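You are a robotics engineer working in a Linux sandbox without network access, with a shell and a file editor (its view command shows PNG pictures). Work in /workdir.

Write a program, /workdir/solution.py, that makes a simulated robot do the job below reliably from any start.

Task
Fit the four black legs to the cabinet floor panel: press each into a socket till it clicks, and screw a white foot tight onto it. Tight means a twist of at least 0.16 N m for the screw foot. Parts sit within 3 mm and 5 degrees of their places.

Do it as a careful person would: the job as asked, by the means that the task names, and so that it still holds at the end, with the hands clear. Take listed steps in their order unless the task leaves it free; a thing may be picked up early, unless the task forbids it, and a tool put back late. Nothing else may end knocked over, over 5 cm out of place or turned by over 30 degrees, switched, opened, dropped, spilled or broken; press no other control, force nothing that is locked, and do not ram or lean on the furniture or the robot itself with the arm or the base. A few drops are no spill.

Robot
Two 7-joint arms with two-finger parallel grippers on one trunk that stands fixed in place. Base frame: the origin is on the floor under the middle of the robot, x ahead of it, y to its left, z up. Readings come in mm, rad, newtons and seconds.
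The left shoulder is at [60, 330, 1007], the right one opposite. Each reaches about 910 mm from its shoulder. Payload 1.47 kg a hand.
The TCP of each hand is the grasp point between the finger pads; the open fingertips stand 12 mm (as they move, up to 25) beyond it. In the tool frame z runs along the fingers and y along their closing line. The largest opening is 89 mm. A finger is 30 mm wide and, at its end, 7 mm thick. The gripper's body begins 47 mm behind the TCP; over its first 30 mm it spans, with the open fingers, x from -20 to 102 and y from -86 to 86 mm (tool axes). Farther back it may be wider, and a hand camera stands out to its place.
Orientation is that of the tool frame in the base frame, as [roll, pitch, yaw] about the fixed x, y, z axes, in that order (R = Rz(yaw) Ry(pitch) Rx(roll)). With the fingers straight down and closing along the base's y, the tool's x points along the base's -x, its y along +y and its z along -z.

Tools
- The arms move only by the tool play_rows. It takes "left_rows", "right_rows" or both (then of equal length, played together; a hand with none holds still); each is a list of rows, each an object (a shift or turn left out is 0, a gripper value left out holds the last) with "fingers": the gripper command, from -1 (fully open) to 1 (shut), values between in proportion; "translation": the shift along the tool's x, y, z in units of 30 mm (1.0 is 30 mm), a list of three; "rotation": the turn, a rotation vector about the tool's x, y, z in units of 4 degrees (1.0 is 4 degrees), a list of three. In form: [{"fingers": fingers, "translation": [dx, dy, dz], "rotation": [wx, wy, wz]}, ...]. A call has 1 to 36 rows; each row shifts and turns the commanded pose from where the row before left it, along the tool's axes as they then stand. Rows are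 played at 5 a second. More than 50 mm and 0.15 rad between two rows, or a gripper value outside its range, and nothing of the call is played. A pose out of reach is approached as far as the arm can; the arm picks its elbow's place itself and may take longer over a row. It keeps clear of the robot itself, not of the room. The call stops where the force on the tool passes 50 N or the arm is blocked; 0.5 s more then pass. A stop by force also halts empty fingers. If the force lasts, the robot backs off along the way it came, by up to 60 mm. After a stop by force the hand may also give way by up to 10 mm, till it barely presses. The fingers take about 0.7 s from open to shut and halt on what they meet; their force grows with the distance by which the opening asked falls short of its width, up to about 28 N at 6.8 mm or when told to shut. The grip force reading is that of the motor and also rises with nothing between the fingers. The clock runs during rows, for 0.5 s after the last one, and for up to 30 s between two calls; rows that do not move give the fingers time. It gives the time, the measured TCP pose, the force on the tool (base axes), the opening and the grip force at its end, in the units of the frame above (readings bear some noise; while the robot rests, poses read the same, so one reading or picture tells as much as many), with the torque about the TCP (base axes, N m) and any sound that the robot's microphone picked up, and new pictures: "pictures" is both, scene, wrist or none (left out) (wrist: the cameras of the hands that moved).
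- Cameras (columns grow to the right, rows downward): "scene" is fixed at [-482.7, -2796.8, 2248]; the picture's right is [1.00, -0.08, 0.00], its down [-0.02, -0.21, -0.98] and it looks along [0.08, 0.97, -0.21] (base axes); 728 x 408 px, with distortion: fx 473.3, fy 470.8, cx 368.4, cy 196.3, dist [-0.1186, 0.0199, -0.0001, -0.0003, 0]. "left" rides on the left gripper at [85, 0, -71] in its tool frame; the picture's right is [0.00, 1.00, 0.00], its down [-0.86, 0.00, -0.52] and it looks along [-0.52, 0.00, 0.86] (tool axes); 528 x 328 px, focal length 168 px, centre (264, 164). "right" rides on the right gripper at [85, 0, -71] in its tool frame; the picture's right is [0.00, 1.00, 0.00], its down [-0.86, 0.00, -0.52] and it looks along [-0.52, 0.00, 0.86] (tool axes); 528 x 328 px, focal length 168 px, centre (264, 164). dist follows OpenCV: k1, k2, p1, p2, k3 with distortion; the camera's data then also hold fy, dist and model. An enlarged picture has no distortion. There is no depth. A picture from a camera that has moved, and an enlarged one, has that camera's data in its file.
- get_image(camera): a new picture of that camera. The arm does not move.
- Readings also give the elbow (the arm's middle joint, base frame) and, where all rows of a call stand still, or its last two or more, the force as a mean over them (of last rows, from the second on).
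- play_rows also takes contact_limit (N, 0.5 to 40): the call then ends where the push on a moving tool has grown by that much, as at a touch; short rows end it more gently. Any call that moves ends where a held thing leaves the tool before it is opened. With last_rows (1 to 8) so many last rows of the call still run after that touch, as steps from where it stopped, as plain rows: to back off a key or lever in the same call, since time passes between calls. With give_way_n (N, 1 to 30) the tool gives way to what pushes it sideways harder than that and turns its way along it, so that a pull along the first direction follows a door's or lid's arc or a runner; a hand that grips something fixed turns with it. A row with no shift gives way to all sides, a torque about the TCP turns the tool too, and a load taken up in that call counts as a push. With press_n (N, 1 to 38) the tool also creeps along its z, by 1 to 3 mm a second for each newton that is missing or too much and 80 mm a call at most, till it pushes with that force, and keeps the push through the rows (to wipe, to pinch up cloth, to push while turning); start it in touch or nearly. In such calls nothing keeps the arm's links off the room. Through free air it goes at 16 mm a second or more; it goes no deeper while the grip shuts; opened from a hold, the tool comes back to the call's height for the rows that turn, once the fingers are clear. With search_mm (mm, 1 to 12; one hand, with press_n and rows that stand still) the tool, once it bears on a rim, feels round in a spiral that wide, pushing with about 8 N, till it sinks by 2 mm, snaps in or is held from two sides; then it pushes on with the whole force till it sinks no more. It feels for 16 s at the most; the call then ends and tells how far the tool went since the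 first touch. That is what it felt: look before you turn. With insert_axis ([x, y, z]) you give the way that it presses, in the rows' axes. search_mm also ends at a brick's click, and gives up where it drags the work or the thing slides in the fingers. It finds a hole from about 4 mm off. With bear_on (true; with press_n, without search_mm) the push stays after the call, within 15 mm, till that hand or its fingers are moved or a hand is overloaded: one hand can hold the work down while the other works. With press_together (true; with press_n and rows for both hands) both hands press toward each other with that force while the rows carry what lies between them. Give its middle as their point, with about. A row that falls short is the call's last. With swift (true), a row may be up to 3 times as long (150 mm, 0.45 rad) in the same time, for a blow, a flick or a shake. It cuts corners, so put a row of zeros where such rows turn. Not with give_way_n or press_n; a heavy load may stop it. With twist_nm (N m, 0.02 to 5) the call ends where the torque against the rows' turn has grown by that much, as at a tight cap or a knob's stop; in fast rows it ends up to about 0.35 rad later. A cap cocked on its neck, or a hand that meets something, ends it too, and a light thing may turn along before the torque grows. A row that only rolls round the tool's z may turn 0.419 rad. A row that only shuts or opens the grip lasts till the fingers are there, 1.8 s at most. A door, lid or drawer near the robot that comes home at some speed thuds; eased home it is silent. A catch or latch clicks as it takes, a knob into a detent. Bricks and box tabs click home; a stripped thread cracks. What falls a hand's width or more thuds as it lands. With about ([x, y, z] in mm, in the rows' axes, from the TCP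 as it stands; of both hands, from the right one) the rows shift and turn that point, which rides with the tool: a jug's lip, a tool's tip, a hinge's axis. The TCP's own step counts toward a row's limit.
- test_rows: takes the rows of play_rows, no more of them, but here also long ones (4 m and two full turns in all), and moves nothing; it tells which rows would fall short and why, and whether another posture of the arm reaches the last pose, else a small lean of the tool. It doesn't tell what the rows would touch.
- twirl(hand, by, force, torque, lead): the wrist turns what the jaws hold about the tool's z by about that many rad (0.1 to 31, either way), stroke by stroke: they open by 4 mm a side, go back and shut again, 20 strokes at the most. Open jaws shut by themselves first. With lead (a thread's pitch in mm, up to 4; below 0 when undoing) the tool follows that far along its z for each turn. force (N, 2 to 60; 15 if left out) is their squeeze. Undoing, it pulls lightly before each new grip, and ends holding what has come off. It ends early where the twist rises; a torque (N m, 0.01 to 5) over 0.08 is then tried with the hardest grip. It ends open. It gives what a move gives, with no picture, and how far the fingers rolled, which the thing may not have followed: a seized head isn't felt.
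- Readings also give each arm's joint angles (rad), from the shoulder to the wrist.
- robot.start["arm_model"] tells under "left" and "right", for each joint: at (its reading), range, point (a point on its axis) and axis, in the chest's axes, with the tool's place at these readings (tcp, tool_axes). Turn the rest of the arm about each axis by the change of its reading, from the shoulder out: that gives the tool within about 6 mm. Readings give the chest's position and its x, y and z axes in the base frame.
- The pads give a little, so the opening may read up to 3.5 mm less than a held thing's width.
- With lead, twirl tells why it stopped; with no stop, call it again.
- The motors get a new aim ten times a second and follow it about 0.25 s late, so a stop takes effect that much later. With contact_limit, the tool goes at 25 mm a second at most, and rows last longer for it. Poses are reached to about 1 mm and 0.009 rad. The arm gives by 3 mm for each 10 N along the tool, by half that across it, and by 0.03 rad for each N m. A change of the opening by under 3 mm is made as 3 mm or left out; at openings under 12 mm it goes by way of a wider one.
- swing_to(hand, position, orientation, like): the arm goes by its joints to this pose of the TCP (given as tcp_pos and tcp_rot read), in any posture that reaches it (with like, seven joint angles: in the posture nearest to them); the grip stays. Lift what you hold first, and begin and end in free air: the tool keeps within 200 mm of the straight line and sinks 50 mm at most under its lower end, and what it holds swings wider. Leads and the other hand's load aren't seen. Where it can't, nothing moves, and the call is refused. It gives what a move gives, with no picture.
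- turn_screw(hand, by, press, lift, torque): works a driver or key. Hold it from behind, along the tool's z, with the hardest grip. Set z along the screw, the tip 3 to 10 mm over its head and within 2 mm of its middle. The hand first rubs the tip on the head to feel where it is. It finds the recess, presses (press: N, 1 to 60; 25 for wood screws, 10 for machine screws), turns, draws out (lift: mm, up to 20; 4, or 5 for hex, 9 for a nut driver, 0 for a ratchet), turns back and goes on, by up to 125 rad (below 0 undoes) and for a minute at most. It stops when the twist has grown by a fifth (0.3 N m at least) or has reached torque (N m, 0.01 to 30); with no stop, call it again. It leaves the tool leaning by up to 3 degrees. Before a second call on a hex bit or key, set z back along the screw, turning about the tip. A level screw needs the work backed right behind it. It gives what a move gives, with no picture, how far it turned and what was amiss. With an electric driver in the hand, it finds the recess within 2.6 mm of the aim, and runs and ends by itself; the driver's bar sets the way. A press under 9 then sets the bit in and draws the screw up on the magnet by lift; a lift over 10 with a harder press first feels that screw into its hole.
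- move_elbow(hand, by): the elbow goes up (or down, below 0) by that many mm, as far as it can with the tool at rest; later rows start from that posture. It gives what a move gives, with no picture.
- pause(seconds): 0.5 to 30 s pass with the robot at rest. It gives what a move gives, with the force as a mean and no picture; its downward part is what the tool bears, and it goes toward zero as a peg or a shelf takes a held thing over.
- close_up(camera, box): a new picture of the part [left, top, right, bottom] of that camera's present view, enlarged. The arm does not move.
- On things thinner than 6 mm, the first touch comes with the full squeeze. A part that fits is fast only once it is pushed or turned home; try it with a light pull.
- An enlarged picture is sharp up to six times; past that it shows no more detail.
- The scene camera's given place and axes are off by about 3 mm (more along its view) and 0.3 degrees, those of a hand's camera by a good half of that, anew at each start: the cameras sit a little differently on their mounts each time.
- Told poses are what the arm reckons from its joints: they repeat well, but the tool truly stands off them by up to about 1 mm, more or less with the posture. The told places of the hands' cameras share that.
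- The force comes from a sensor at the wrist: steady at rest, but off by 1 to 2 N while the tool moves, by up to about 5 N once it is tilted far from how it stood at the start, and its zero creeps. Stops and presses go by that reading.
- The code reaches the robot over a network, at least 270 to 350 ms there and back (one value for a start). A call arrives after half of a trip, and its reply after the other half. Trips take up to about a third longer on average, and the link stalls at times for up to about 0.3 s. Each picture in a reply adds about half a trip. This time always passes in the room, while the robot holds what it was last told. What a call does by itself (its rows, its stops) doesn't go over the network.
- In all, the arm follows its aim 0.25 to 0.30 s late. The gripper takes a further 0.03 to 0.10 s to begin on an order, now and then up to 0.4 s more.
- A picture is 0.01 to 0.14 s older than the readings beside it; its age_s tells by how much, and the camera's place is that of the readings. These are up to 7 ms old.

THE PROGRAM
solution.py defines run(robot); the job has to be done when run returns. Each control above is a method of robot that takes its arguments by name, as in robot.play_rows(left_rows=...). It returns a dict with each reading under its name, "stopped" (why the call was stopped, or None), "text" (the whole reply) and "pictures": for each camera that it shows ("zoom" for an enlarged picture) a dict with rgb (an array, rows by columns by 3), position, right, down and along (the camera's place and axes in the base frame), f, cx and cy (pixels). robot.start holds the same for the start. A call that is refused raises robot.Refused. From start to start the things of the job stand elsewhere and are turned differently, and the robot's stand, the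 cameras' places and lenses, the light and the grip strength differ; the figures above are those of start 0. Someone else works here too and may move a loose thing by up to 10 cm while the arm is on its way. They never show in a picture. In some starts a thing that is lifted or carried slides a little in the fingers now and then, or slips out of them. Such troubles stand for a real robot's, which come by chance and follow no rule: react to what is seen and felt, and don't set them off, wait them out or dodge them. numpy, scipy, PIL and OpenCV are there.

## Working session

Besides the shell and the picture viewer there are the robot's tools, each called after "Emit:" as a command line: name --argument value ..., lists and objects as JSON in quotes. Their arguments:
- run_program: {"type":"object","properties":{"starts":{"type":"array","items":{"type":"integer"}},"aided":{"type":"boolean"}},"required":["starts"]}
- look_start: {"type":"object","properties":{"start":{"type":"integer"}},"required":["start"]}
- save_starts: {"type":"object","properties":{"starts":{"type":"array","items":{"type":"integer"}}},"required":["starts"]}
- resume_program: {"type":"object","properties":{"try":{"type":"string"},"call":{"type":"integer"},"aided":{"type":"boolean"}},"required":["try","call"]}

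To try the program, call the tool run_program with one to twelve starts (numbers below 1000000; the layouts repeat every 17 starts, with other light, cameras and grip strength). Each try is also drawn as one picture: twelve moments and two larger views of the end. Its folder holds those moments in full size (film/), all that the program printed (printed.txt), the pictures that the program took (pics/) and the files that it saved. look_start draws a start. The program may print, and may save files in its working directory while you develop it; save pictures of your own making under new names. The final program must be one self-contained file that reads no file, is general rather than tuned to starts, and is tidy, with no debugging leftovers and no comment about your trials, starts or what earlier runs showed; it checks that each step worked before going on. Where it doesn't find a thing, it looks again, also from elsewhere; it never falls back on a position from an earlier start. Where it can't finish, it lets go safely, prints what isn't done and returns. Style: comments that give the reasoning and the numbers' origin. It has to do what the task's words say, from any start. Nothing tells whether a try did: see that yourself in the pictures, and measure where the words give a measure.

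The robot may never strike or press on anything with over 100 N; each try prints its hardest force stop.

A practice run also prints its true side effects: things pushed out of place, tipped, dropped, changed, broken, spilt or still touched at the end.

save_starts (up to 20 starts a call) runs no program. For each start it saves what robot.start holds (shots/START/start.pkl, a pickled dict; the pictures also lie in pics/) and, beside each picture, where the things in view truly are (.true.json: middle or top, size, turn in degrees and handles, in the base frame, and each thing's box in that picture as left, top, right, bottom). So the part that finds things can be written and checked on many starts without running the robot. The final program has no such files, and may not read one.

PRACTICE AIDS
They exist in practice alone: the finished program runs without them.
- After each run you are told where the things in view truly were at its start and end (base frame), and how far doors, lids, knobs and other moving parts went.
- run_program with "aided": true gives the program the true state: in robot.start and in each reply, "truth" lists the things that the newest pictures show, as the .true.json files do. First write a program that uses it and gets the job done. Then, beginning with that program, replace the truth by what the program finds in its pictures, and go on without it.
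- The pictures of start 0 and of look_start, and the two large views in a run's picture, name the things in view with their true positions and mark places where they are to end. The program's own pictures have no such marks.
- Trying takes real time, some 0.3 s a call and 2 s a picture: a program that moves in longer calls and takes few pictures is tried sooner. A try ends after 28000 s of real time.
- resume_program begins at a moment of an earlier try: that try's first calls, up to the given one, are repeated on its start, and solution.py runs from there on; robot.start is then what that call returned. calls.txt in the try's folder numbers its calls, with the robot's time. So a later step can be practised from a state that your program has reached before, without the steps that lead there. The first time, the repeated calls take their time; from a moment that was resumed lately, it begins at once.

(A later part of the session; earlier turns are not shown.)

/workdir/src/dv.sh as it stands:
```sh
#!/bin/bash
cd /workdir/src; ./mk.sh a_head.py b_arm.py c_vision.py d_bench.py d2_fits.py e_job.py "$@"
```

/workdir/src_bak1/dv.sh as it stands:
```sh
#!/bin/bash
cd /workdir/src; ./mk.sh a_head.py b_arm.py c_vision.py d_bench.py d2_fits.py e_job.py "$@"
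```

```bash
cd /workdir; cat src/e_job.py | head -420
```

```text
# ---------------------------------------------------------------------------------------------
# Grasps
# ---------------------------------------------------------------------------------------------

OPENINGS = {"leg": 44.0, "foot": 61.0}      # 6 mm a side more than the part
WIDTHS = {"leg": LEG_WIDTH, "foot": FOOT_WIDTH}
LEAST_HOLD = 15.0                           # fingers that shut further than this are empty
HOVER = 55.0                                # from this high the open fingers clear a lying part
SLANT = np.radians(45)                      # halfway, so one grasp serves a leg lying and upright
AZIMUTHS = np.radians(np.arange(0, 360, 10))


def leg_grasp(leg, slant, roll, flip):
    """Tool pose on a lying leg's body: the fingers point to the spigot at this slant to the axis,
    rolled about it, with the camera on the spigot's side (flip 1) or the thread's (-1)."""
    down = turn(leg.axis * roll) @ unit(leg.axis * leg.axis[2] - UP)
    rot = frame(down * np.sin(slant) - leg.axis * np.cos(slant),
                -flip * (down * np.cos(slant) + leg.axis * np.sin(slant)))
    # The fingers go as deep as leaves their lowest corner 3 mm over the surface, 17 under the axis.
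    half = OPENINGS["leg"] / 2 + 7
    drop = -(box([-15, 15], [-half, half], [fingertip(LEG_WIDTH)]) @ rot[2]).min()
    return leg.point + 52 * leg.axis + rot[:, 2] * (drop - 14) / rot[2, 2], rot


def foot_grasp(foot, azimuth, lean):
    """Tool pose with the pads on a foot's rim, whose middle is 4.5 mm from its pad. Where the rim
    lies low, they hold it nearer to their lowest corner, which stays 3 mm over the surface."""
    rot, rim = leaning(azimuth, lean), foot.point - 4.5 * foot.axis
    corner = rot @ [-15 * np.sign(lean), 0, fingertip(FOOT_WIDTH) - 8]
    lack = max(0, foot.bottom + 3 - (rim + corner)[2])
    back = min(lack / -corner[2], 0.8)
    return rim - 8 * rot[:, 2] - back * corner + (lack + back * corner[2]) * UP, rot


def holding(held, point, axis, closing):
    """Tool pose that puts the held part's point and axis there, the fingers closing that way."""
    rot = frame(axis, closing) @ frame(held.axis, np.array([0, 1.0, 0])).T
    return point - rot @ held.point, rot


def upright(held, point):
    """All the tool poses, round the vertical, that hold the part upright at this point."""
    return [holding(held, point, UP, heading(azimuth)) for azimuth in AZIMUTHS]


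# ---------------------------------------------------------------------------------------------
# The job
# ---------------------------------------------------------------------------------------------

EMPTY, STANDING, CLICKED, LOOSE, TIGHT = range(5)       # how far the work at a socket has come
TOPS = [BOSS_TOP, LEG_TOP + 1, LEG_TOP, FOOT_LOOSE, FOOT_TIGHT]


class Job:
    def __init__(self, robot):
        self.bench = Bench()
        readings = dict(robot.start)
        self.arms = [Arm(robot, side, readings, self.bench) for side in ("left", "right")]
        self.state = [EMPTY] * 4
        self.surveys = 0
        self.stale = True       # whether the map of the bench has to be made anew

    def reach(self, index, state):
        self.state[index], self.bench.tops[index] = state, TOPS[state]

    def nearest(self, point):
        return sorted(self.arms, key=lambda arm: np.linalg.norm(arm.chain.shoulder - point))

    def park(self, arm):
        """High and out to its own side, clear of the work and of the other arm."""
        side = np.sign(arm.chain.shoulder[1])
        if not arm.parked:
            arm.travel(np.array([380, 520 * side, BENCH + 340]), leaning(0.5 * side, LOOK_LEAN))
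            arm.parked = True

    def use(self, arm):
        for other in self.arms:
            if other is not arm:
                self.park(other)
        arm.parked = False
        return arm

    # --- Looking ---

    def survey(self, index):
        """Map the bench from eight places 390 mm over it, from other places each time, and find
        the parts that are still needed. index is the socket that is being worked on."""
        shift = 35 * heading(2.4 * self.surveys) * (self.surveys > 0)
        self.surveys += 1
        pictures, rot = [], leaning(0, LOOK_LEAN)
        for arm in self.arms[::-1]:
            side = np.sign(arm.chain.shoulder[1])
            self.use(arm)
            for x, y in ((450, 340), (745, 340), (745, 105), (450, 105)):
                arm.travel(np.array([x, side * y, BENCH + 390]) + shift - rot @ CAMERA, rot)
                pictures.append(arm.picture())
        bars, spots = self.bench.update(pictures)
        self.bench.map_clutter()
        for arm in self.arms[::-1]:
            if not arm.camera_error.any():
                self.calibrate(arm)
        if self.surveys > 1:
            self.review(index)
        self.find("leg", self.state.count(EMPTY), self.inspect_leg, bars)
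        self.find("foot", sum(state < LOOSE for state in self.state), self.inspect_foot, spots)
        self.bench.map_clutter()
        self.stale = False

    def find(self, kind, needed, inspect, guesses):
        """Look at the likeliest guesses in reach until enough parts of a kind are known."""
        near = [guess for guess in guesses
                if np.linalg.norm(self.nearest(guess.middle)[0].chain.shoulder - guess.middle) < 880]
        for guess in near[:12]:
            known = self.bench.loose(kind)
            part = inspect(guess) if len(known) < needed else None
            if part and all(np.linalg.norm(part.middle - other.middle) > 25 for other in known):
                self.bench.parts.append(part)

    def calibrate(self, arm):
        """A hand camera sits up to 5 mm off its told place. That error turns with the hand, so it
        follows from two looks at a socket from different sides, and from the socket's height."""
        index = min(range(4), key=lambda i: np.linalg.norm(self.bench.socket(i) - arm.chain.shoulder))
        socket, slopes, places = self.bench.socket(index), [], []
        for side in (-1, 1):
            poses = [(at_height(socket, self.bench.tops[index] + 63), leaning(arm.outward(socket) + side * a, 0))
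                     for a in (0.9, 1.1, 1.3)]
            self.use(arm).travel(*arm.choose(poses, arm.opening, 0))
            places.append(self.sight_socket(arm, index) - PLATE_TOP * UP)
            slopes.append(np.hstack([arm.pose()[1], np.eye(3)[:, :2]]))
        error = np.linalg.lstsq(np.vstack(slopes), np.concatenate(places), rcond=None)[0][:3]
        if np.linalg.norm(error) > 9:
            raise Trouble("the panel moved between two looks at it")
        arm.camera_error = error

    def view(self, guess, distance):
        """An enlarged picture of a part's place from above, or None, and what may hide it."""
        arm = self.use(self.arms[0] if guess.middle[1] > -150 else self.arms[1])
        try:
            arm.look_at(guess.middle, distance)
        except Trouble:
            return None, []
        return arm.close_up(np.vstack(guess.pieces()), 35), arm.screens() + self.bench.fittings()

    def inspect_leg(self, guess):
        """The leg that lies near a guess, if any. Its collar tells which end is the spigot."""
        picture, screens = self.view(guess, 290)
        if picture is None:
            return None
        place, yaws = guess.middle, bearing(guess.axis) + np.array([0, np.pi])

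        def best(floor, slopes):
            # Legs that lie end to end blur into one bar in the map, hence the long search lengthwise.
            return max((fit_lying_leg(picture, Part.lying_leg(place, yaw, floor, slope), 32, 10, screens)
                        for yaw in yaws for slope in slopes), key=lambda result: result[1])

        leg, share = best(self.bench.floor(place), [LEG_SLOPE])
        if 0.3 < share < 0.9:
            leaner, better = best(self.bench.floor_under(guess), [-0.5, -0.33, -0.17, 0.1, 0.27, 0.45])
            if better > share + 0.08:
                return leaner if better > 0.7 else None
        return leg.set_down(leg.middle, self.bench.floor(leg.middle)) if share > 0.6 else None

    def inspect_foot(self, guess):
        """The foot near a guess, if any: upright, upturned, on its side or leaning."""
        picture, screens = self.view(guess, 250)
        if picture is None:
            return None
        place, floor = guess.middle, self.bench.floor(guess.middle)
        foot, share = fit_pad(picture, Part.resting_foot(place, floor), screens)
        for tilts in ([TIPPED, np.pi], np.radians([20, 45, 105, 130, 155])):
            if share < 0.85:
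                fits = [fit_fallen_foot(picture, Part.resting_foot(place, floor, tilt, yaw), screens)
                        for tilt in tilts for yaw in AZIMUTHS[:1 if tilt == np.pi else None:3]]
                foot, share = max(fits + [(foot, share)], key=lambda result: result[1])
        # Unless it plainly rests on something else, the surface gives its height better.
        floor = self.bench.floor(foot.middle)
        if abs(foot.bottom - floor) < 4:
            foot = foot.set_down(foot.middle, floor)
        return foot if share > 0.65 else None

    def review(self, index):
        """After a mishap, see what a socket holds: a part may have dropped into its place, or
        have come off it again."""
        with_foot = self.state[index] >= CLICKED
        self.reach(index, LOOSE if with_foot else STANDING)
        socket = self.bench.socket(index)
        arm = self.use(self.nearest(socket)[0])
        poses = [(at_height(socket, self.bench.tops[index] + 50), leaning(arm.outward(socket), lean))
                 for lean in np.radians([0, 10, 20, 30])]
        arm.travel(*arm.choose(poses, arm.opening, 0))
        if not with_foot:
            shares = [self.fit_socket(arm, index, with_leg)[1] for with_leg in (False, True)]
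            self.reach(index, STANDING if shares[1] > max(0.8, shares[0] - 0.1) else EMPTY)
            return
        foot = self.sight_seated_foot(arm, index, FOOT_LOOSE)
        if foot is None or foot.point[2] > FOOT_LOOSE + 3:
            self.reach(index, CLICKED)
        if foot is not None and self.state[index] == CLICKED:
            # It sits on the end of the thread without having found it, and has to come off.
            self.bench.parts.append(foot)
            self.pick(*self.foot_grasps(foot)[0][1:])
            self.put_down(next(arm for arm in self.arms if arm.held))

    def sight(self, arm, part):
        """Bring a loose part's pose up to date from where the hand stands."""
        picture = arm.close_up(np.vstack(part.pieces()), 15)
        if part.kind == "leg":
            seen, share = fit_lying_leg(picture, part, 10, 10, arm.screens())
        else:
            seen, share = fit_pad(picture, part, arm.screens())
        if share < 0.65:
            raise Trouble(f"the {part.kind} is no longer at {np.round(part.middle)}")
        # On level ground its height is known better than a picture tells.
        if part.kind == "foot" or not part.leans:
            seen = seen.set_down(seen.middle, part.bottom)
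        part.point, part.axis = seen.point, seen.axis

    def fit_socket(self, arm, index, with_leg):
        """How far a socket is off its place in the map (x, y, z, yaw), and the share that fits."""
        def model(change):
            middle = self.bench.socket(index) + change[:3]
            return (socket_pieces(middle, self.bench.yaw + change[3])
                    + (leg_pieces(middle + (LEG_SEAT - PLATE_TOP) * UP, UP) if with_leg else []))

        return fit(arm.close_up(np.vstack(model(np.zeros(4))), 15), model, [10, 10, 2, 0.1],
                   [span(12, 1.5), span(12, 1.5), span(3, 1.5), span(0.12, 0.06)], arm.screens())

    def sight_socket(self, arm, index):
        """The middle of a socket's plate; the panel's pose is brought up to date with it.

        Its depth comes from its size. So the camera's own error of a mm or two shifts it just as
        it shifts the part in the hand, and drops out of the way from one to the other.
        """
        change, share = self.fit_socket(arm, index, self.state[index] > EMPTY)
        plate = self.bench.socket(index) + change[:3]
        if share < 0.55:
            raise Trouble(f"the socket is no longer at {np.round(self.bench.socket(index))}")
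        self.bench.yaw += change[3]
        self.bench.middle = self.bench.middle + (plate - self.bench.socket(index))[:2]
        return plate

    def sight_seated_foot(self, arm, index, top):
        """The foot on a leg, if there is one with its top within 9 mm of that height."""
        guess = Part("foot", at_height(self.bench.socket(index), top), UP)
        foot, share = fit_pad(arm.close_up(np.vstack(guess.pieces()), 15), guess, arm.screens())
        return foot if share > 0.65 else None

    def sight_held(self, arm):
        """Find how the part sits in the fingers now; it may have slid or turned between the pads."""
        pos, rot = arm.pose()
        guess = arm.held.moved(pos, rot)
        # Of a leg, the end that stands out of the fingers is what shows and what matters.
        shape = (lambda point, axis: leg_pieces(point, axis)[:3]) if guess.kind == "leg" else pad_pieces
        pivot = guess.middle if guess.kind == "leg" else guess.point - 4.5 * guess.axis

        def place(change):
            tip = turn(rot[:, 1] * change[3] + np.cross(guess.axis, rot[:, 1]) * change[4])
            return pivot + rot @ change[:3] + tip @ (guess.point - pivot), tip @ guess.axis

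        picture = arm.close_up(np.vstack(shape(guess.point, guess.axis)), 10)
        change, share = fit(picture, lambda change: shape(*place(change)), [6, 4, 6, 0.05, 0.02],
                            [span(9, 1.5), span(4.5, 1.5), span(9, 1.5), span(0.24, 0.06), [0]],
                            finger_pieces(pos, rot, arm.opening))
        if share < 0.55:
            raise Trouble(f"the {guess.kind} has shifted too far in the fingers")
        arm.held = Part(guess.kind, *place(change)).seen_from(pos, rot)

    # --- Picking up and putting down ---

    def pick(self, arm, part, grasp):
        """Take a loose part; grasp(part) gives the tool's pose."""
        self.use(arm).grip(OPENINGS[part.kind])
        pos, rot = grasp(part)
        self.bench.misses.append((pos, rot))        # until it has worked
        # The fingers come down in their own plane, so that a rolled hand straddles the part too.
        back = unit(UP - rot[:, 1] * rot[2, 1])
        arm.travel(pos + HOVER * back, rot)
        if part.kind == "leg" or part.upright:      # a fallen foot has only just been looked at
            self.sight(arm, part)
        pos, rot = grasp(part)
        arm.move(pos + (HOVER - 10) * back, rot)
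        rest = arm.read("force")
        arm.feel(pos)
        if arm.grip(0) < LEAST_HOLD:
            raise Trouble(f"the fingers have missed the {part.kind}")
        held = part.seen_from(*arm.pose())
        arm.move(pos + 8 * back)
        # A part weighs under 1 N; more is a socket in the fingers, or a part that is caught.
        if rest[2] - arm.read("force")[2] > 3.5:
            arm.move(pos)
            arm.grip(arm.opening + 12)
            raise Trouble(f"the {part.kind} does not come free")
        self.bench.parts.remove(part)
        # The pads have centred it between them.
        arm.held = Part(part.kind, held.point * [1, 0, 1], unit(held.axis * [1, 0, 1]))
        arm.move(pos + 25 * back, step=15)
        self.check_hold(arm)
        self.bench.misses.pop()

    def check_hold(self, arm):
        if abs(arm.read("grip_width") - WIDTHS[arm.held.kind]) > 4:
            raise Trouble(f"the {arm.held.kind} is not in its place in the fingers")

    def release(self, arm):
        arm.grip(min(max(OPENINGS[arm.held.kind] + 3, arm.read("grip_width") + 10), MAX_OPENING))
        arm.held = None

    def free_spots(self, radius):
        """Bare places near the robot, well inside the bench's edges."""
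        free = (widened(self.bench.heights(), radius) <= BENCH) & (widened(1 - self.bench.top, 90) == 0)
        spots = box(np.arange(360, 680, 40), np.arange(-400, 480, 40), [BENCH])
        return [spot for spot in spots if free[tuple(cells(spot))]]

    def resting_place(self, arm):
        """Where the held part can be put down, and the tool's pose for that.

        A leg is laid so that it can be taken at a slant. A foot is stood up if the wrist allows,
        else laid so that it can be next time; from 103 degrees it falls onto its side by itself.
        """
        held = arm.held
        places = list(itertools.product(self.free_spots(70) or self.free_spots(45), AZIMUTHS[::3]))
        for tilt in [None] if held.kind == "leg" else [0, TIPPED, np.radians(103)]:
            if held.kind == "leg":
                parts = [Part.lying_leg(spot, yaw, BENCH) for spot, yaw in places]
                next_grasps = [leg_grasp(leg, SLANT, 0, 1) for leg in parts]
            else:
                parts = [Part.resting_foot(spot, BENCH, tilt, yaw) for spot, yaw in places]
                next_grasps = [foot_grasp(foot, yaw, -tilt / 3) for foot, (_, yaw) in zip(parts, places)]
            poses = [holding(held, part.point, part.axis, heading(yaw + side * np.pi / 2))
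                     for side in (-1, 1) for part, (_, yaw) in zip(parts, places)]
            if not poses:
                break
            gap, cost = arm.rate(poses, OPENINGS[held.kind], HOVER)
            next_gap, next_cost = np.tile(arm.rate(next_grasps, OPENINGS[held.kind], HOVER), 2)
            # A short carry is best. If the part has slid in the fingers, they may touch first.
            cost += (np.where(next_gap >= 0, next_cost, 100) - 3 * np.minimum(gap, 0)
                     + np.linalg.norm([pos - arm.pos for pos, _ in poses], axis=1) / 200)
            if gap.max() > -12:
                best = np.where(gap > -12, cost, np.inf).argmin()
                return parts[best % len(parts)], poses[best]
        raise Trouble(f"there is no room to put the {held.kind} down")

    def put_down(self, arm):
        """Lower the held part till it touches, as it may sit in the fingers otherwise than thought."""
        part, (pos, rot) = self.resting_place(arm)
        arm.travel(pos + 40 * UP, rot)
        arm.move(pos - 8 * UP, step=3, contact_limit=4)
        self.release(arm)
        self.bench.parts.append(part)
        return part

    # --- Legs ---

    def leg_options(self, arm, leg, slants, rolls, flips):
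        """Grasps on a leg as (cost, clearance, grasp)."""
        grasps = [functools.partial(leg_grasp, slant=slant, roll=np.radians(roll), flip=flip)
                  for slant in slants for roll in rolls for flip in flips]
        gap, cost = arm.rate([grasp(leg) for grasp in grasps], OPENINGS["leg"], HOVER + 15, without=leg)
        return zip(cost + [6 * abs(grasp.keywords["roll"]) for grasp in grasps], gap, grasps)

    def fetch_leg(self, index):
        """End with a leg held at a slant by an arm that can stand it in this socket, its camera on
        the spigot's side, from where the leg does not hide the socket."""
        seat = at_height(self.bench.socket(index), LEG_SEAT)
        for _ in range(4):
            options = []
            for leg, arm in itertools.product(self.bench.loose("leg"), self.arms):
                # A leg that has fallen on the panel is in the way, and easiest to get at now.
                first = -40 * (leg.middle[2] > BENCH + 21)
                held = leg.seen_from(*leg_grasp(leg, SLANT, 0, 1))
                if arm.rate(upright(held, seat), OPENINGS["leg"], 45)[0].max() >= 0:
                    options += [(first + cost, arm, leg, grasp, True) for cost, gap, grasp
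                                in self.leg_options(arm, leg, [SLANT], [-8, 0, 8], [1]) if gap >= 0]
                # Where the wrist cannot get behind it, a leg is taken any way and laid better.
                options += [(first + cost + 20 + abs(grasp.keywords["slant"] - np.pi / 2) - 3 * min(gap, 0),
                             arm, leg, grasp, False)
                            for cost, gap, grasp in self.leg_options(
                                arm, leg, np.radians(np.arange(45, 136, 15)), range(-30, 31, 10), [1, -1])
                            if gap > -20]
            if not options:
                raise Trouble("no loose leg is to be seen within reach")
            _, arm, leg, grasp, ready = min(options, key=lambda option: option[0])
            self.pick(arm, leg, grasp)
            if ready:
                return arm
            self.put_down(arm)
        raise Trouble("no leg could be laid within reach")

    def set_on(self, arm, index, start, end, force):
        """Lower the held part's point over a socket from height start to end, which it reaches
        freely only if it is centred; on a miss, look again."""
        goal = at_height(self.bench.socket(index), end)
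        pos, rot = arm.choose(upright(arm.held, goal), OPENINGS[arm.held.kind], start - end + 25,
                              without=index)
        arm.travel(pos + (start - end + 22) * UP, rot)
        # The pictures are least sure of depth, so the tries spread most along the camera's view.
        for offsets in ([(0, 0), (1.3, 0), (-1.3, 0)], [(2.6, 0), (-2.6, 0), (0, 1.3), (0, -1.3)]):
            self.check_hold(arm)
            self.sight_held(arm)
            plate = self.sight_socket(arm, index)
            pos, rot = holding(arm.held, plate + (end - PLATE_TOP) * UP, UP, arm.rot[:, 1])
            for along, across in offsets:
                aim = pos + along * np.cross(UP, rot[:, 1]) + across * rot[:, 1]
                arm.feel(aim + (start - end + 8) * UP, rot)
                arm.feel(aim + (start - end + 4) * UP, rot)
                arm.move(aim - UP, step=2, contact_limit=force)
                self.check_hold(arm)
                if arm.pose()[0][2] - pos[2] < (start - end) / 2:
                    return
                arm.move(aim + (start - end + 8) * UP)
            arm.move(pos + (start - end + 22) * UP, step=15)
        raise Trouble(f"the {arm.held.kind} does not go into its place")

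    def stand_leg(self, index):
        arm = self.fetch_leg(index)
        arm.heard = ""
        self.set_on(arm, index, BOSS_TOP, LEG_SEAT + 1, 10)
        self.release(arm)
        self.reach(index, CLICKED if "snap" in arm.heard else STANDING)
```

```bash
cd /workdir; cat src/e_job.py | sed -n 420,640p; src/dv.sh; wc solution.py
```

```text
        self.reach(index, CLICKED if "snap" in arm.heard else STANDING)

    def press_leg(self, index):
        """Push on the leg's end with the shut fingertips till it clicks; a grip on its sides
        would slip at about 33 N."""
        top = at_height(self.bench.socket(index), LEG_TOP + 1)
        arm = self.use(self.nearest(top)[0])
        edge, leans = np.array([-15, 0, fingertip(0)]), np.radians([15, 25, 35, 45])
        rots = [leaning(azimuth, lean) for lean in leans for azimuth in AZIMUTHS]
        pos, rot = arm.choose([(top - rot @ edge, rot) for rot in rots], 0, 30,
                              3 * np.repeat(leans, len(AZIMUTHS)), without=index)
        arm.travel(pos + 25 * UP, rot)
        arm.grip(0)
        # With the elbow up, the arm counts as blocked at 25 to 40 N, by its reach; swung down to
        # the side it is stiffer and gives the full force.
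        arm.move_elbow(-120)
        pos = at_height(self.sight_socket(arm, index), top[2]) - rot @ edge
        arm.feel(pos + 6 * UP)
        rest, arm.heard = arm.read("force"), ""
        arm.move(pos - 4 * UP, step=2, contact_limit=3)
        for _ in range(30):
            push = arm.read("force") - rest
            # Push fits take 45 N at the most, and the arm stops at 50.
            if "snap" in arm.heard or push[2] > 46 or arm.pose()[0][2] < pos[2] - 10:
                break
            # The arm bends sideways as it pushes and would drag the loose panel; it gives 0.3 mm
            # to the newton, so yielding that much keeps the push straight.
            if arm.move(arm.pos + at_height(0.3 * push, -np.clip((47 - push[2]) / 3.3, 0.5, 2.5))):
                break
        arm.move(at_height(arm.pose()[0], pos[2] + 25), step=10)
        arm.move_elbow(150)
        if "snap" not in arm.heard:
            raise Trouble("the leg did not click")
        self.reach(index, CLICKED)

    # --- Feet ---

    def foot_grasps(self, foot):
        """Ways to take a foot however it lies, as (cost, arm, foot, grasp), the best first. The
        more squarely the fingers face its pad, the less the wrist has to turn to stand it up."""
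        tipped = abs(foot.axis[2]) < 0.98
        grasps = [functools.partial(foot_grasp, azimuth=azimuth, lean=lean)
                  for azimuth in (bearing(foot.axis) + np.array([0, np.pi]) if tipped else AZIMUTHS)
                  for lean in np.radians(np.arange(-40, 51, 5))]
        poses, options = [grasp(foot) for grasp in grasps], []
        askew = np.arccos(np.clip([-rot[:, 2] @ foot.axis for _, rot in poses], -1, 1))
        for arm in self.arms:
            gap, cost = arm.rate(poses, OPENINGS["foot"], HOVER + 15, without=foot)
            cost += 10 * askew - np.minimum(gap, 0)
            options += [(cost[i], arm, foot, grasps[i]) for i in np.flatnonzero(gap > -20)]
        if not options:
            raise Trouble("a fallen foot cannot be reached")
        return sorted(options, key=lambda option: option[0])

    def stand_up(self, foot):
        """Set a fallen foot upright on the bench; from its pad that takes two turns."""
        for _ in range(3):
            _, arm, _, grasp = self.foot_grasps(foot)[0]
            self.pick(arm, foot, grasp)
            guess = self.put_down(arm)
            foot = self.inspect_foot(guess)
            if foot is None:
                raise Trouble("the foot has rolled away")
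            self.bench.parts[-1] = foot
            if foot.upright:
                return
        raise Trouble("the foot does not stand up")

    def seat_foot(self, index):
        """Take a foot and drop it onto the leg's thread, leaning the hand no more than reach needs."""
        feet = self.bench.loose("foot")
        if feet and not any(foot.upright for foot in feet):
            self.stand_up(feet[self.surveys % len(feet)])
        seated, options = Part("foot", at_height(self.bench.socket(index), FOOT_LOOSE), UP), []
        for arm, lean in itertools.product(self.arms, np.radians([0, 10, 20, 30, 40])):
            grasps = [functools.partial(foot_grasp, azimuth=azimuth, lean=lean) for azimuth in AZIMUTHS]
            gap, strain = arm.rate([grasp(seated) for grasp in grasps], OPENINGS["foot"], 35, without=index)
            if gap.max() < 0:
                continue
            for foot in (foot for foot in self.bench.loose("foot") if foot.upright):
                room, cost = arm.rate([grasp(foot) for grasp in grasps], OPENINGS["foot"], HOVER + 15, without=foot)
                cost += strain[gap >= 0].min() + 3 * lean - np.minimum(room, 0)
                options += [(cost[i], arm, foot, grasps[i]) for i in np.flatnonzero(room > -20)]
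        if not options:
            raise Trouble("no loose foot is to be seen within reach")
        _, arm, foot, grasp = min(options, key=lambda option: option[0])
        self.pick(arm, foot, grasp)
        self.set_on(arm, index, LEG_TOP + FOOT_HEIGHT, FOOT_LOOSE, 6)
        self.release(arm)
        self.reach(index, LOOSE)

    def plan_strokes(self, index):
        """The arm, lean, first azimuth and length of the longest strokes in easy reach."""
        top = at_height(self.bench.socket(index), FOOT_TIGHT)
        for half, lean, arm in itertools.product(np.radians([70, 55, 40, 25]), np.radians([0, 10, 20, 30]),
                                                 self.nearest(top)):
            poses = [foot_grasp(Part("foot", top, UP), arm.outward(top) + a, lean) for a in np.linspace(-half, half, 7)]
            if arm.rate(poses, OPENINGS["foot"], 15, without=index)[0].min() >= 0:
                return arm, lean, arm.outward(top) + half, 2 * half
        raise Trouble("the foot cannot be reached for screwing")

    def screw_foot(self, index):
        """Turn the foot down stroke by stroke, tighten it, and see that it is home."""
        arm, lean, first, length = self.plan_strokes(index)
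        self.use(arm).grip(OPENINGS["foot"])
        middle = first - length / 2
        above = foot_grasp(Part("foot", at_height(self.bench.socket(index), FOOT_LOOSE + 44), UP), middle, lean)
        arm.travel(*above)
        foot = self.sight_seated_foot(arm, index, FOOT_LOOSE - 3)
        if foot is None:
            raise Trouble("the foot is no longer on its leg")
        arm.feel(*foot_grasp(foot, middle, lean))

        def go_round(start, end):
            """Take the open fingers round the rim from one azimuth to another."""
            azimuths = np.linspace(start, end, 2 + int(abs(end - start) / 0.125))[1:]
            if arm.play([foot_grasp(foot, azimuth, lean) for azimuth in azimuths]):
                raise Trouble("the hand was stopped on its way round the foot")
            # Off the leg's axis by more than the arm gives, the hand would drag the panel round.
            if np.linalg.norm(arm.pose()[0] - arm.pos) > 1:
                arm.feel(arm.pos)

        def stroke(by, step, lead, twist):
            """Turn the foot clockwise in rows of this step, sinking by lead mm a turn, till the
            twist has grown by so many N m; tell how far it went and whether the twist stopped it."""
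            if abs(arm.grip(0) - FOOT_WIDTH) > 3:
                raise Trouble("the fingers missed the foot's rim")
            pos, rot = arm.pos, arm.rot
            angles = np.linspace(0, by, 1 + int(np.ceil(by / step)))[1:]
            stopped = arm.play([(foot.point + turn(-a * UP) @ (pos - foot.point) - UP * lead * a / (2 * np.pi),
                                 turn(-a * UP) @ rot) for a in angles], twist_nm=twist)
            arm.grip(OPENINGS["foot"])
            if stopped and "torque" not in stopped:
                raise Trouble(f"the hand was stopped in a stroke: {stopped}")
            return turn_vector(rot @ arm.rot.T)[2], bool(stopped)

        # The thread has three turns. Quick strokes run on for up to 0.35 rad after a stop, so they
        # end at the first sign of the seat. Slow ones then go to 0.3 N m, nearly twice what is
        # asked, for the leg turns in its socket and takes some of it; a fresh grip confirms it.
        azimuth, turned, seated, stops, step = middle, 0.0, False, 0, 0.04
        while stops < 2:
            if turned > 30:
                raise Trouble("the foot turns without getting tight")
            go_round(azimuth, first)
            if seated:
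                went, stopped = stroke(min(length, 30 * step), step, 0, 0.3)
                stops += stopped
                step = step if stopped else min(1.5 * step, 0.125)      # the leg resists by speed
            else:
                went, seated = stroke(length, 0.125, PITCH, 0.1)
            turned, azimuth = turned + went, first - went
            foot.point[2] = max(foot.point[2] - PITCH * went / (2 * np.pi), FOOT_TIGHT)
        arm.travel(arm.pose()[0] + 50 * UP, arm.rot)
        foot = self.sight_seated_foot(arm, index, FOOT_TIGHT + 3)
        if foot is None or foot.point[2] > FOOT_TIGHT + PITCH:
            raise Trouble("the foot has jammed before its seat")
        self.reach(index, TIGHT)

    # --- The whole ---

    def let_go(self):
        """Put down what is held, and open fingers that have lost or missed their part."""
        for arm in self.arms:
            arm.take_stock()
            if arm.held and arm.read("grip_width") > LEAST_HOLD:
                self.put_down(arm)
            elif arm.opening < OPENINGS["leg"] - 2 or arm.held:
                arm.grip(OPENINGS["foot"])
                arm.held = None

    def advance(self, index, goal):
        """Work at a socket until it has reached a state; after each mishap, look the bench over."""
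        steps = {EMPTY: self.stand_leg, STANDING: self.press_leg, CLICKED: self.seat_foot, LOOSE: self.screw_foot}
        mishaps = 0
        while self.state[index] < goal and mishaps < 8:
            try:
                if self.stale:
                    self.let_go()
                    self.survey(index)
                steps[self.state[index]](index)
            except Trouble as trouble:
                print(f"Socket {index + 1}: {trouble}; looking again.")
                mishaps, self.stale = mishaps + 1, True

    def work(self):
        """The order is that of the instruction card: far legs, near legs, far feet, near feet."""
        for index in range(4):
            self.advance(index, CLICKED)
        for index in range(4):
            if self.state[index] == CLICKED:
                self.advance(index, TIGHT)

    def finish(self):
        """Leave the hands empty and clear, and say what is not done."""
        for step in [self.let_go] + [functools.partial(self.park, arm) for arm in self.arms]:
            try:
                step()
            except Trouble as trouble:
                print(f"While clearing the hands: {trouble}.")
        wanting = {EMPTY: "has no leg", STANDING: "has a leg that has not clicked",
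                   CLICKED: "has a leg without a foot", LOOSE: "has a foot that is not tight"}
        for index, state in enumerate(self.state):
            if state < TIGHT:
                print(f"Not done: socket {index + 1} {wanting[state]}.")
        if min(self.state) == TIGHT:
            print("Done: four legs have clicked, and four feet are tight.")


def run(robot):
    job = Job(robot)
    job.work()
    job.finish()
 1461  9249 74635 solution.py
```

```bash
cd /workdir; cat src/c_vision.py src/d_bench.py src/d2_fits.py
```

```text
# ---------------------------------------------------------------------------------------------
# Exact places: a part's outline is fitted to the edges in an enlarged picture
# ---------------------------------------------------------------------------------------------

class Picture:
    def __init__(self, shot, error=0.0):
        self.rgb = shot["rgb"].astype(np.float32)
        self.origin = np.array(shot["position"], float) - error
        self.axes = np.column_stack([shot["right"], shot["down"], shot["along"]])
        self.f, self.centre = shot["f"], np.array([shot["cx"], shot["cy"]]) - 0.5

    def project(self, points):
        seen = (points - self.origin) @ self.axes
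        return self.f * seen[..., :2] / np.maximum(seen[..., 2:], 1) + self.centre

    def mask(self, pieces):
        """The pixels that these convex pieces cover."""
        mask = np.zeros(self.rgb.shape[:2], np.float32)
        for piece in pieces:
            hull = cv2.convexHull(np.clip(self.project(piece), -2000, 2000).astype(np.float32))
            cv2.fillConvexPoly(mask, np.round(hull * 8).astype(np.int32), 1, shift=3)
        return mask


def sample(image, pixels, outside=0):
    """The image's values at an array (a x b x 2) of pixel positions."""
    return cv2.remap(image, pixels.astype(np.float32), None, cv2.INTER_LINEAR, borderValue=outside)


def lathe(base, axis, *profile):
    """Points of a turned piece; the profile is pairs of (distance along the axis, radius)."""
    u = unit(np.cross(axis, np.eye(3)[np.argmin(np.abs(axis))]))
    angles = np.linspace(0, 2 * np.pi, 32, endpoint=False)[:, None]
    ring = np.cos(angles) * u + np.sin(angles) * np.cross(axis, u)
    return np.vstack([base + s * axis + radius * ring for s, radius in profile])


def leg_pieces(tip, axis):
    return [lathe(tip, axis, *profile) for profile in LEG_PROFILE]


def socket_pieces(middle, yaw):
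    """Plate and boss of a socket; middle is that of the plate's top."""
    sides = [-PLATE_HALF, PLATE_HALF]
    return [middle + box(sides, sides, [-3, 0]) @ turn(yaw * UP).T,
            lathe(middle, UP, (0, BOSS_RADIUS), (BOSS_TOP - PLATE_TOP, BOSS_RADIUS))]


def foot_pieces(top, axis):
    return [lathe(top, axis, *profile) for profile in FOOT_PROFILE]


def pad_pieces(top, axis):
    """The dark pad on a foot."""
    return [lathe(top, axis, (0, 18.8))]


def finger_pieces(pos, rot, opening):
    fingers = hand_shape(opening)[0]
    return [pos + fingers[side * fingers[:, 1] >= 0] @ rot.T for side in (-1, 1)]


def outline(picture, pieces, hidden, spacing):
    """Evenly spaced places on the visible outline of the pieces' union, and their normals.

    A place is a row of weights on the pieces' points, so that it moves along with them.
    """
    pixels = picture.project(np.vstack(pieces))
    weights, normals, first = [], [], 0
    for piece in pieces:
        hull = first + cv2.convexHull(pixels[first:first + len(piece)].astype(np.float32),
                                      returnPoints=False)[:, 0]
        sides = pixels[np.roll(hull, -1)] - pixels[hull]
        run = np.r_[0, np.cumsum(np.linalg.norm(sides, axis=1))]
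        at = np.arange(spacing / 2, run[-1], max(spacing, run[-1] / 400))
        side = np.searchsorted(run, at) - 1
        share = (at - run[side]) / np.diff(run)[side]
        rows = np.zeros((len(at), len(pixels)))
        rows[np.arange(len(at)), hull[side]] = 1 - share
        rows[np.arange(len(at)), np.roll(hull, -1)[side]] = share
        weights.append(rows)
        normals.append(unit(sides[side]) @ [[0, -1], [1, 0]])
        first += len(piece)
    weights, normals = np.vstack(weights), np.vstack(normals)
    beyond = (weights @ pixels + 2.5 * normals)[None]
    free = sample(np.maximum(picture.mask(pieces), hidden), beyond, outside=1)[0] < 0.3
    return weights[free], normals[free]


def fit(picture, model, spreads, ranges, screens, white=False):
    """Fit the outline of a part that is darker than its ground, or of a white one.

    model(change) gives the part's convex pieces for a change of its pose parameters, spreads
    says how far each may be off, and ranges lists the changes of each that are tried before the
    fine fit. Screens are pieces that hide it. Gives the change and the share of the outline
    that lies on an edge in the end.
    """
    change = np.zeros(len(spreads))
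    middle = np.vstack(model(change)).mean(0)
    scale = picture.f / np.linalg.norm(middle - picture.origin)          # pixels to the mm
    hidden = cv2.dilate(picture.mask(screens), np.ones((int(3 * scale) | 1,) * 2, np.uint8))
    # White stands out from the light wood in blue alone.
    grey, sign = (picture.rgb[..., 2].copy(), -1) if white else (picture.rgb.mean(2), 1)

    def gradient(blur):
        """Scaled so that a step edge reads its height as a share of the brightness there."""
        smooth = cv2.GaussianBlur(grey, (0, 0), blur)
        slopes = [cv2.Sobel(smooth, -1, dx, 1 - dx) / 8 for dx in (1, 0)]
        level = cv2.GaussianBlur(grey, (0, 0), 3 * blur) + 15
        return sign * np.dstack(slopes) * (2.5 * np.hypot(blur, 1) / level)[..., None]

    def contrast(field, pixels, normals):
        g = sample(field, pixels)
        return (g * normals).sum(-1) - 0.5 * np.abs((g[..., ::-1] * normals * [1, -1]).sum(-1))

    def places():
        """The outline's pixels, their normals, and how they move with each parameter."""
        weights, normals = outline(picture, model(change), hidden, 1.2 * scale)
        steps = np.vstack([np.zeros(len(spreads)), np.diag(spreads) * 0.01])
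        pixels = np.array([weights @ picture.project(np.vstack(model(change + s))) for s in steps])
        return pixels[0], normals, (pixels[1:] - pixels[0]) / (0.01 * np.reshape(spreads, (-1, 1, 1)))

    pixels, normals, moves = places()
    if len(pixels) < 30:
        return change, 0.0
    trials = np.array(list(itertools.product(*ranges)))
    found = contrast(gradient(max(1, 0.9 * scale)), pixels + np.tensordot(trials, moves, 1), normals)
    change = trials[np.clip(found, -0.1, 0.35).mean(1).argmax()].astype(float)

    field = gradient(max(0.9, 0.25 * scale))
    for window in (3, 2.5, 2, 1.5, 1.2, 1.2):
        pixels, normals, moves = places()
        if len(pixels) < 30:
            return change, 0.0
        offsets = np.linspace(-window, window, 31)
        found = contrast(field, pixels + offsets[:, None, None] * scale * normals, normals)
        best = (found * (1 - 0.5 * (offsets[:, None] / window) ** 2)).argmax(0).clip(1, 29)
        low, peak, high = (found[best + k, np.arange(len(best))] for k in (-1, 0, 1))
        miss = offsets[best] + window / 15 * np.clip((high - low) / (4 * peak - 2 * (low + high) + 1e-6), -2, 2)
        slope = (moves * normals).sum(-1).T / scale
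        step = np.zeros(len(spreads))
        for _ in range(4):
            # Faint edges and those far from the rest count less; an edge is good to about 0.4 mm.
            rest = miss - slope @ step
            weight = np.clip(peak / 0.3, 0, 1) ** 2 / (1 + (rest / (0.25 * window)) ** 2) ** 2 / 0.4 ** 2
            step = np.linalg.solve(slope.T * weight @ slope + np.diag(np.power(spreads, -2.0)),
                                   slope.T * weight @ miss - change * np.power(spreads, -2.0))
        change += step
    return change, float(np.mean((peak > 0.08) & (np.abs(rest) < 0.7)))


def span(limit, step):
    return np.linspace(-limit, limit, 2 * int(np.ceil(limit / step)) + 1)


# ---------------------------------------------------------------------------------------------
# Rough places: pictures from above are merged into a map of the bench
# ---------------------------------------------------------------------------------------------

CELL = 2.0
MAP_ORIGIN = np.array([160.0, -700.0])      # the map holds all that the arms can reach
GRID = MAP_ORIGIN + CELL * np.dstack(np.meshgrid(np.arange(480), np.arange(720), indexing="ij"))
FREE_ROWS = 174                             # the fingers hide a hand camera's rows below this


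def on_plane(z):
    return np.dstack([GRID, np.full(GRID.shape[:2], z)])


def tints(picture):
    """Log brightness, red against blue and green against both, each less the bench's own.

    The bench's colour is the most frequent one, which cancels exposure and colour cast.
    """
    red, green, blue = np.log(cv2.GaussianBlur(picture.rgb, (0, 0), 0.6) + 10).transpose(2, 0, 1)
    image = np.dstack([(red + green + blue) / 3, red - blue, green - (red + blue) / 2])
    pixels = picture.project(on_plane(BENCH)[::3, ::3])
    values = sample(image[:FREE_ROWS], pixels, outside=(np.nan,) * 3).reshape(-1, 3)
    values = values[np.isfinite(values[:, 0])]
    counts, edges = np.histogram(values[:, 1], np.arange(-1, 1, 0.02))
    usual = edges[np.convolve(counts, np.ones(5), "same").argmax()] + 0.01
    return image - np.median(values[np.abs(values[:, 1] - usual) < 0.05], axis=0)


def overhead(pictures, z):
    """The tints on the plane at height z: in each cell the median of the three steepest views.

    What lies in that plane agrees between the views; the hand's shadow and tall things do not.
    """
    layers, slants = [], []
    for picture in pictures:
        layer = sample(tints(picture)[:FREE_ROWS], picture.project(on_plane(z)), outside=(np.nan,) * 3)
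        layers.append(layer)
        slants.append(np.where(np.isfinite(layer[..., 0]),
                               np.linalg.norm(GRID - picture.origin[:2], axis=2), np.inf))
    a, b, c = np.take_along_axis(np.array(layers), np.argsort(slants, axis=0)[:3, ..., None], 0)
    median = np.maximum(np.minimum(a, b), np.minimum(np.maximum(a, b), c))
    return np.where(np.isnan(median), a, median)


def patch(shape, reach, yaw=0.0):
    """A filter that takes the mean over the cells where shape(u, v) holds, u along the yaw."""
    x, y = np.meshgrid(*[CELL * np.arange(-reach // CELL, reach // CELL + 1)] * 2, indexing="ij")
    inside = shape(x * np.cos(yaw) + y * np.sin(yaw), y * np.cos(yaw) - x * np.sin(yaw))
    return (inside / inside.sum()).astype(np.float32)


def mean_over(image, shape, reach, yaw=0.0):
    return cv2.filter2D(image, -1, patch(shape, reach, yaw))


def peaks(scores, least, apart):
    """(place, layer) of the best cells of a stack of score maps, the best first."""
    score, layer, found = scores.max(0), scores.argmax(0), []
    while score.max() > least:
        cell = np.unravel_index(score.argmax(), score.shape)
        found.append((GRID[cell], layer[cell]))
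        score[np.linalg.norm(GRID - GRID[cell], axis=2) < apart] = 0
    return found


def find_panel(tint):
    """The panel's middle and yaw: a wooden oblong with four dark squares, or None."""
    wood, light = np.clip(tint[..., 1] / 0.3, 0, 1), np.clip(tint[..., 0], -0.6, 0.3)

    def from_socket(u, v):
        return np.maximum(np.abs(np.abs(u) - SOCKETS[1, 0]), np.abs(np.abs(v) - SOCKETS[1, 1]))

    def from_edge(u, v):
        return np.maximum(np.abs(u) - PANEL_HALF[0], np.abs(v) - PANEL_HALF[1])

    def score(yaw):
        board = patch(lambda u, v: (from_edge(u, v) < 0) & (from_socket(u, v) > 30), 200, yaw)
        around = patch(lambda u, v: np.abs(from_edge(u, v) - 8) < 6, 200, yaw)
        plates = patch(lambda u, v: from_socket(u, v) < PLATE_HALF - 1, 200, yaw)
        rims = patch(lambda u, v: np.abs(from_socket(u, v) - 35) < 6, 200, yaw)
        return np.minimum(cv2.filter2D(wood, -1, board - around), cv2.filter2D(light, -1, rims - plates))

    rough = max(np.radians(np.arange(-90, 90, 5)), key=lambda yaw: score(yaw).max())
    yaws = rough + np.radians(np.arange(-4, 5))
    found = peaks(np.array([score(yaw) for yaw in yaws]), 0.35, 2000)
    return (found[0][0], yaws[found[0][1]]) if found else None


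def colourless(tint):
    """1 where a cell is black, grey or white, which reads about 0.15 redder than the bench."""
    return np.clip(2 - np.hypot(tint[..., 1] - 0.16, tint[..., 2]) / 0.07, 0, 1)


def find_legs(tint, where):
    """Middles and yaws (either way round) of dark, colourless bars of a leg's size."""
    # Shadows are dark too and a leg's gloss is not, so the tint counts for more than darkness.
    light = tint[..., 0]
    leg = (0.65 * colourless(tint) * (light < 0.1) + 0.35 * np.clip(-light / 0.6, 0, 1)) * where
    yaws = np.radians(np.arange(0, 180, 7.5))
    scores = [cv2.filter2D(leg, -1, patch(lambda u, v: (np.abs(u) < 46) & (np.abs(v) < 14), 64, yaw)
                           - patch(lambda u, v: np.abs(np.maximum(np.abs(u) - 53, np.abs(v) - 24)) < 4, 64, yaw))
              for yaw in yaws]
    return [(place, yaws[layer]) for place, layer in peaks(np.array(scores), 0.38, 36)]


def find_feet(tint):
    """Middles of light rings round a dark pad."""
    light = tint[..., 0]
    quarters = [mean_over(light, lambda u, v: (np.abs(np.hypot(u, v) - 21.5) < 2) & (u >= np.abs(v)), 26, yaw)
                for yaw in np.radians([0, 90, 180, 270])]
    score = np.min(quarters, axis=0) - np.maximum(mean_over(light, lambda u, v: np.hypot(u, v) < 16, 26), -0.7)
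    score *= mean_over(colourless(tint), lambda u, v: np.hypot(u, v) < 22, 26)
    return [place for place, _ in peaks(score[None], 0.28, 40)]


def find_spots(tint, where):
    """Middles of colourless spots of a foot's size that are not black: feet that lie any way."""
    foot = colourless(tint) * (tint[..., 0] > -0.3) * where
    score = (mean_over(foot, lambda u, v: np.hypot(u, v) < 18, 36)
             - mean_over(foot, lambda u, v: np.abs(np.hypot(u, v) - 32) < 4, 36))
    return [place for place, _ in peaks(score[None], 0.25, 40)]


def cells(points):
    """Map rows and columns of points; those off the map count as on its border."""
    return np.clip(np.round((points[..., :2] - MAP_ORIGIN) / CELL).astype(np.int32), 0, np.array(GRID.shape[:2]) - 1)


def footprint(points):
    mask = np.zeros(GRID.shape[:2], np.uint8)
    cv2.fillConvexPoly(mask, cv2.convexHull(np.ascontiguousarray(cells(points)[:, ::-1])), 1)
    return mask


def widened(image, radius):
    """Each cell takes the highest value within the radius (an octagon, for speed)."""
    steps = int(round(radius / CELL))
    square = int(round(0.41 * steps))
    image = cv2.dilate(image, np.ones((2 * square + 1,) * 2, np.uint8))
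    return cv2.dilate(image, cv2.getStructuringElement(cv2.MORPH_CROSS, (3, 3)), iterations=steps - square)


class Part:
    """A loose leg (point: the spigot's end) or foot (point: the pad's middle) and its axis."""

    def __init__(self, kind, point, axis):
        self.kind, self.point, self.axis = kind, point, axis

    @classmethod
    def lying_leg(cls, middle, yaw, floor, slope=LEG_SLOPE):
        axis = heading(yaw) * np.cos(slope) + UP * np.sin(slope)
        return cls("leg", np.zeros(3), axis).set_down(middle, floor)

    @classmethod
    def resting_foot(cls, middle, floor, tilt=0.0, yaw=0.0):
        """A foot whose axis is tilted from the vertical, towards the yaw."""
        return cls("foot", np.zeros(3), heading(yaw) * np.sin(tilt) + UP * np.cos(tilt)).set_down(middle, floor)

    def set_down(self, middle, floor):
        """The part, turned as it is, with its middle over a place and its lowest point at a height."""
        return Part(self.kind, self.point + at_height(middle[:2] - self.middle[:2], floor - self.bottom), self.axis)

    @property
    def bottom(self):
        ends = LEG_PROFILE if self.kind == "leg" else FOOT_PROFILE
        along, radius = np.vstack(ends).T
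        return self.point[2] + (along * self.axis[2] - radius * np.hypot(*self.axis[:2])).min()

    @property
    def leans(self):
        """Whether a loose leg has one end up on something."""
        return abs(self.axis[2] - LEG_SLOPE) > 0.02

    @property
    def middle(self):
        return self.point + self.axis * (LEG_LENGTH / 2 if self.kind == "leg" else -FOOT_HEIGHT / 2)

    @property
    def upright(self):
        return self.axis[2] > 0.98

    def pieces(self):
        return (leg_pieces if self.kind == "leg" else foot_pieces)(self.point, self.axis)

    def moved(self, pos, rot):
        """The part in the base frame, if it is given in that of a tool with this pose."""
        return Part(self.kind, pos + rot @ self.point, rot @ self.axis)

    def seen_from(self, pos, rot):
        return self.moved(-rot.T @ pos, rot.T)


class Bench:
    """What is known to stand on the bench."""

    def __init__(self):
        self.clutter = np.full(GRID.shape[:2], BENCH + 150, np.float32)     # until it has been seen
        self.top = np.zeros(GRID.shape[:2], np.uint8)                       # the bench's extent
        self.foreign = self.top                                             # neither bench nor panel
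        self.middle, self.yaw = None, 0.0                                   # the panel's pose
        self.tops = [BOSS_TOP] * 4                                          # height at each socket
        self.parts = []
        self.misses = []                                                    # grasps that came to nothing

    def on_panel(self, offset, z):
        return at_height(self.middle, z) + np.r_[offset, 0] @ turn(self.yaw * UP).T

    def socket(self, index):
        return self.on_panel(SOCKETS[index], PLATE_TOP)

    def panel_cells(self):
        return footprint(np.array([self.on_panel(PANEL_HALF * corner, 0)
                                   for corner in itertools.product((-1, 1), repeat=2)]))

    def floor(self, point):
        """Height of the surface under a loose part."""
        return PANEL_TOP if self.panel_cells()[tuple(cells(point))] else BENCH

    def loose(self, kind):
        return [part for part in self.parts if part.kind == kind]

    def floor_under(self, part):
        """The lowest surface under a part, on which it stands if it leans across the panel's edge."""
        return min(self.floor(part.middle + side * (part.point - part.middle)) for side in (-1, 1))

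    def update(self, pictures):
        """Take the panel, the feet and the clutter from these pictures; give likely legs, and
        likely feet that are not upright."""
        tint = overhead(pictures, PANEL_TOP)
        bare = (np.hypot(tint[..., 1], tint[..., 2]) < 0.06) & (tint[..., 0] < 0.33)
        tint = np.nan_to_num(tint).astype(np.float32)
        panel = find_panel(tint)
        if panel is None:
            raise Trouble("the panel is not to be seen")
        # The panel looks the same after half a turn: the sockets keep their numbers.
        self.middle, self.yaw = panel[0], self.yaw + (panel[1] - self.yaw + np.pi / 2) % np.pi - np.pi / 2

        solid = cv2.morphologyEx(bare.astype(np.uint8), cv2.MORPH_OPEN, np.ones((7, 7), np.uint8))
        _, labels, stats, _ = cv2.connectedComponentsWithStats(solid)
        # The bench goes on behind the cards, beyond the map's far end.
        seen = GRID[labels == 1 + stats[1:, cv2.CC_STAT_AREA].argmax()]
        self.top = footprint(np.vstack([seen, seen + [1000, 0]]))
        rims = np.nan_to_num(overhead(pictures, BENCH + FOOT_HEIGHT)).astype(np.float32)
        sockets = np.array([self.socket(i)[:2] for i in range(4)])
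        self.parts = [Part.resting_foot(place, self.floor(place)) for place in find_feet(rims)
                      if self.top[tuple(cells(place))] and np.linalg.norm(sockets - place, axis=1).min() > 40]
        taken = [footprint(np.vstack(pieces)) for pieces in [part.pieces() for part in self.parts]
                 + [socket_pieces(self.socket(i), self.yaw) for i in range(4)]]
        self.foreign = ~bare * (1 - widened(1 - self.top, 16)) * (1 - widened(self.panel_cells(), 8))
        open_ground = self.top * (1 - widened(np.max(taken, axis=0), 6))
        return ([Part.lying_leg(place, yaw, self.floor(place)) for place, yaw in find_legs(tint, open_ground)],
                [Part.resting_foot(place, self.floor(place)) for place in find_spots(tint, open_ground)])

    def map_clutter(self):
        """Whatever else stands on the bench counts as 80 mm high, as the pipe stubs are. What
        hides it up to the map's far end is an instruction card, which leans back at 55 degrees."""
        foreign = self.foreign.copy()
        for part in self.parts:
            foreign[widened(footprint(np.vstack(part.pieces())), 14) > 0] = 0
        for step, size in ((cv2.MORPH_OPEN, 5), (cv2.MORPH_CLOSE, 15)):
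            foreign = cv2.morphologyEx(foreign, step, np.ones((size, size), np.uint8))
        behind = CELL * np.minimum.accumulate(foreign[::-1])[::-1].cumsum(0)
        self.clutter = (BENCH + np.maximum(80 * foreign, np.minimum(1.43 * behind, 270))).astype(np.float32)

    def fittings(self, without=None):
        """Convex pieces of the sockets, and of what stands in all but the one of this index."""
        pieces = []
        for index, top in enumerate(self.tops):
            plate = self.socket(index)
            pieces += socket_pieces(plate, self.yaw)
            if top > BOSS_TOP and without != index:
                pieces += leg_pieces(at_height(plate, LEG_SEAT + 1), UP)
            if top >= FOOT_TIGHT and without != index:
                pieces += foot_pieces(at_height(plate, top), UP)
        return pieces

    def heights(self, without=None):
        """The height of the highest thing in each cell, leaving out a loose part or a socket's."""
        heights = self.clutter.copy()
        if self.middle is None:
            return heights
        pieces = self.fittings(without) + [p for part in self.parts if part is not without for p in part.pieces()]
        for mask, z in [(self.panel_cells(), PANEL_TOP)] + [(footprint(p), p[:, 2].max()) for p in pieces]:
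            np.maximum(heights, np.float32(z), out=heights, where=mask > 0)
        return heights

def fit_lying_leg(picture, guess, lengthwise, across, screens):
    """A lying leg within so many mm of a guess, and the share of its outline that fits. Only one
    that leans on something has its height and slope left open."""
    along = turn(bearing(guess.axis) * UP)

    def place(change):
        axis = turn(change[3] * UP) @ turn(change[4] * along[:, 1]) @ guess.axis
        return Part("leg", guess.middle + along @ change[:3] - axis * LEG_LENGTH / 2, axis)

    height, slope = (8, 0.15) if guess.leans else (1.5, 0.001)
    change, share = fit(picture, lambda change: place(change).pieces(), [lengthwise, across, height, 0.2, slope],
                        [span(lengthwise, 1.5), span(across, 1.5), [0], span(0.2, 0.05), [0]], screens)
    return place(change), share


def fit_fallen_foot(picture, guess, screens):
    """A foot that lies about as guessed, and the share of its outline that fits."""
    level = unit(np.cross(guess.axis, UP) + [1e-6, 0, 0])

    def place(change):
        axis = turn(change[3] * UP + change[4] * level) @ guess.axis
        return Part("foot", guess.middle + change[:3] + axis * FOOT_HEIGHT / 2, axis)

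    change, share = fit(picture, lambda change: place(change).pieces(), [10, 10, 6, 0.3, 0.2],
                        [span(15, 1.5), span(15, 1.5), [0], span(0.18, 0.09), [0]], screens, white=True)
    return place(change), share


def fit_pad(picture, guess, screens):
    """An upright foot within 12 mm of a guess, and the share of its pad's outline that fits."""
    change, share = fit(picture, lambda change: pad_pieces(guess.point + change, UP), [10, 10, 5],
                        [span(12, 1.5), span(12, 1.5), span(9, 1.5)], screens)
    return Part("foot", guess.point + change, UP), share
```

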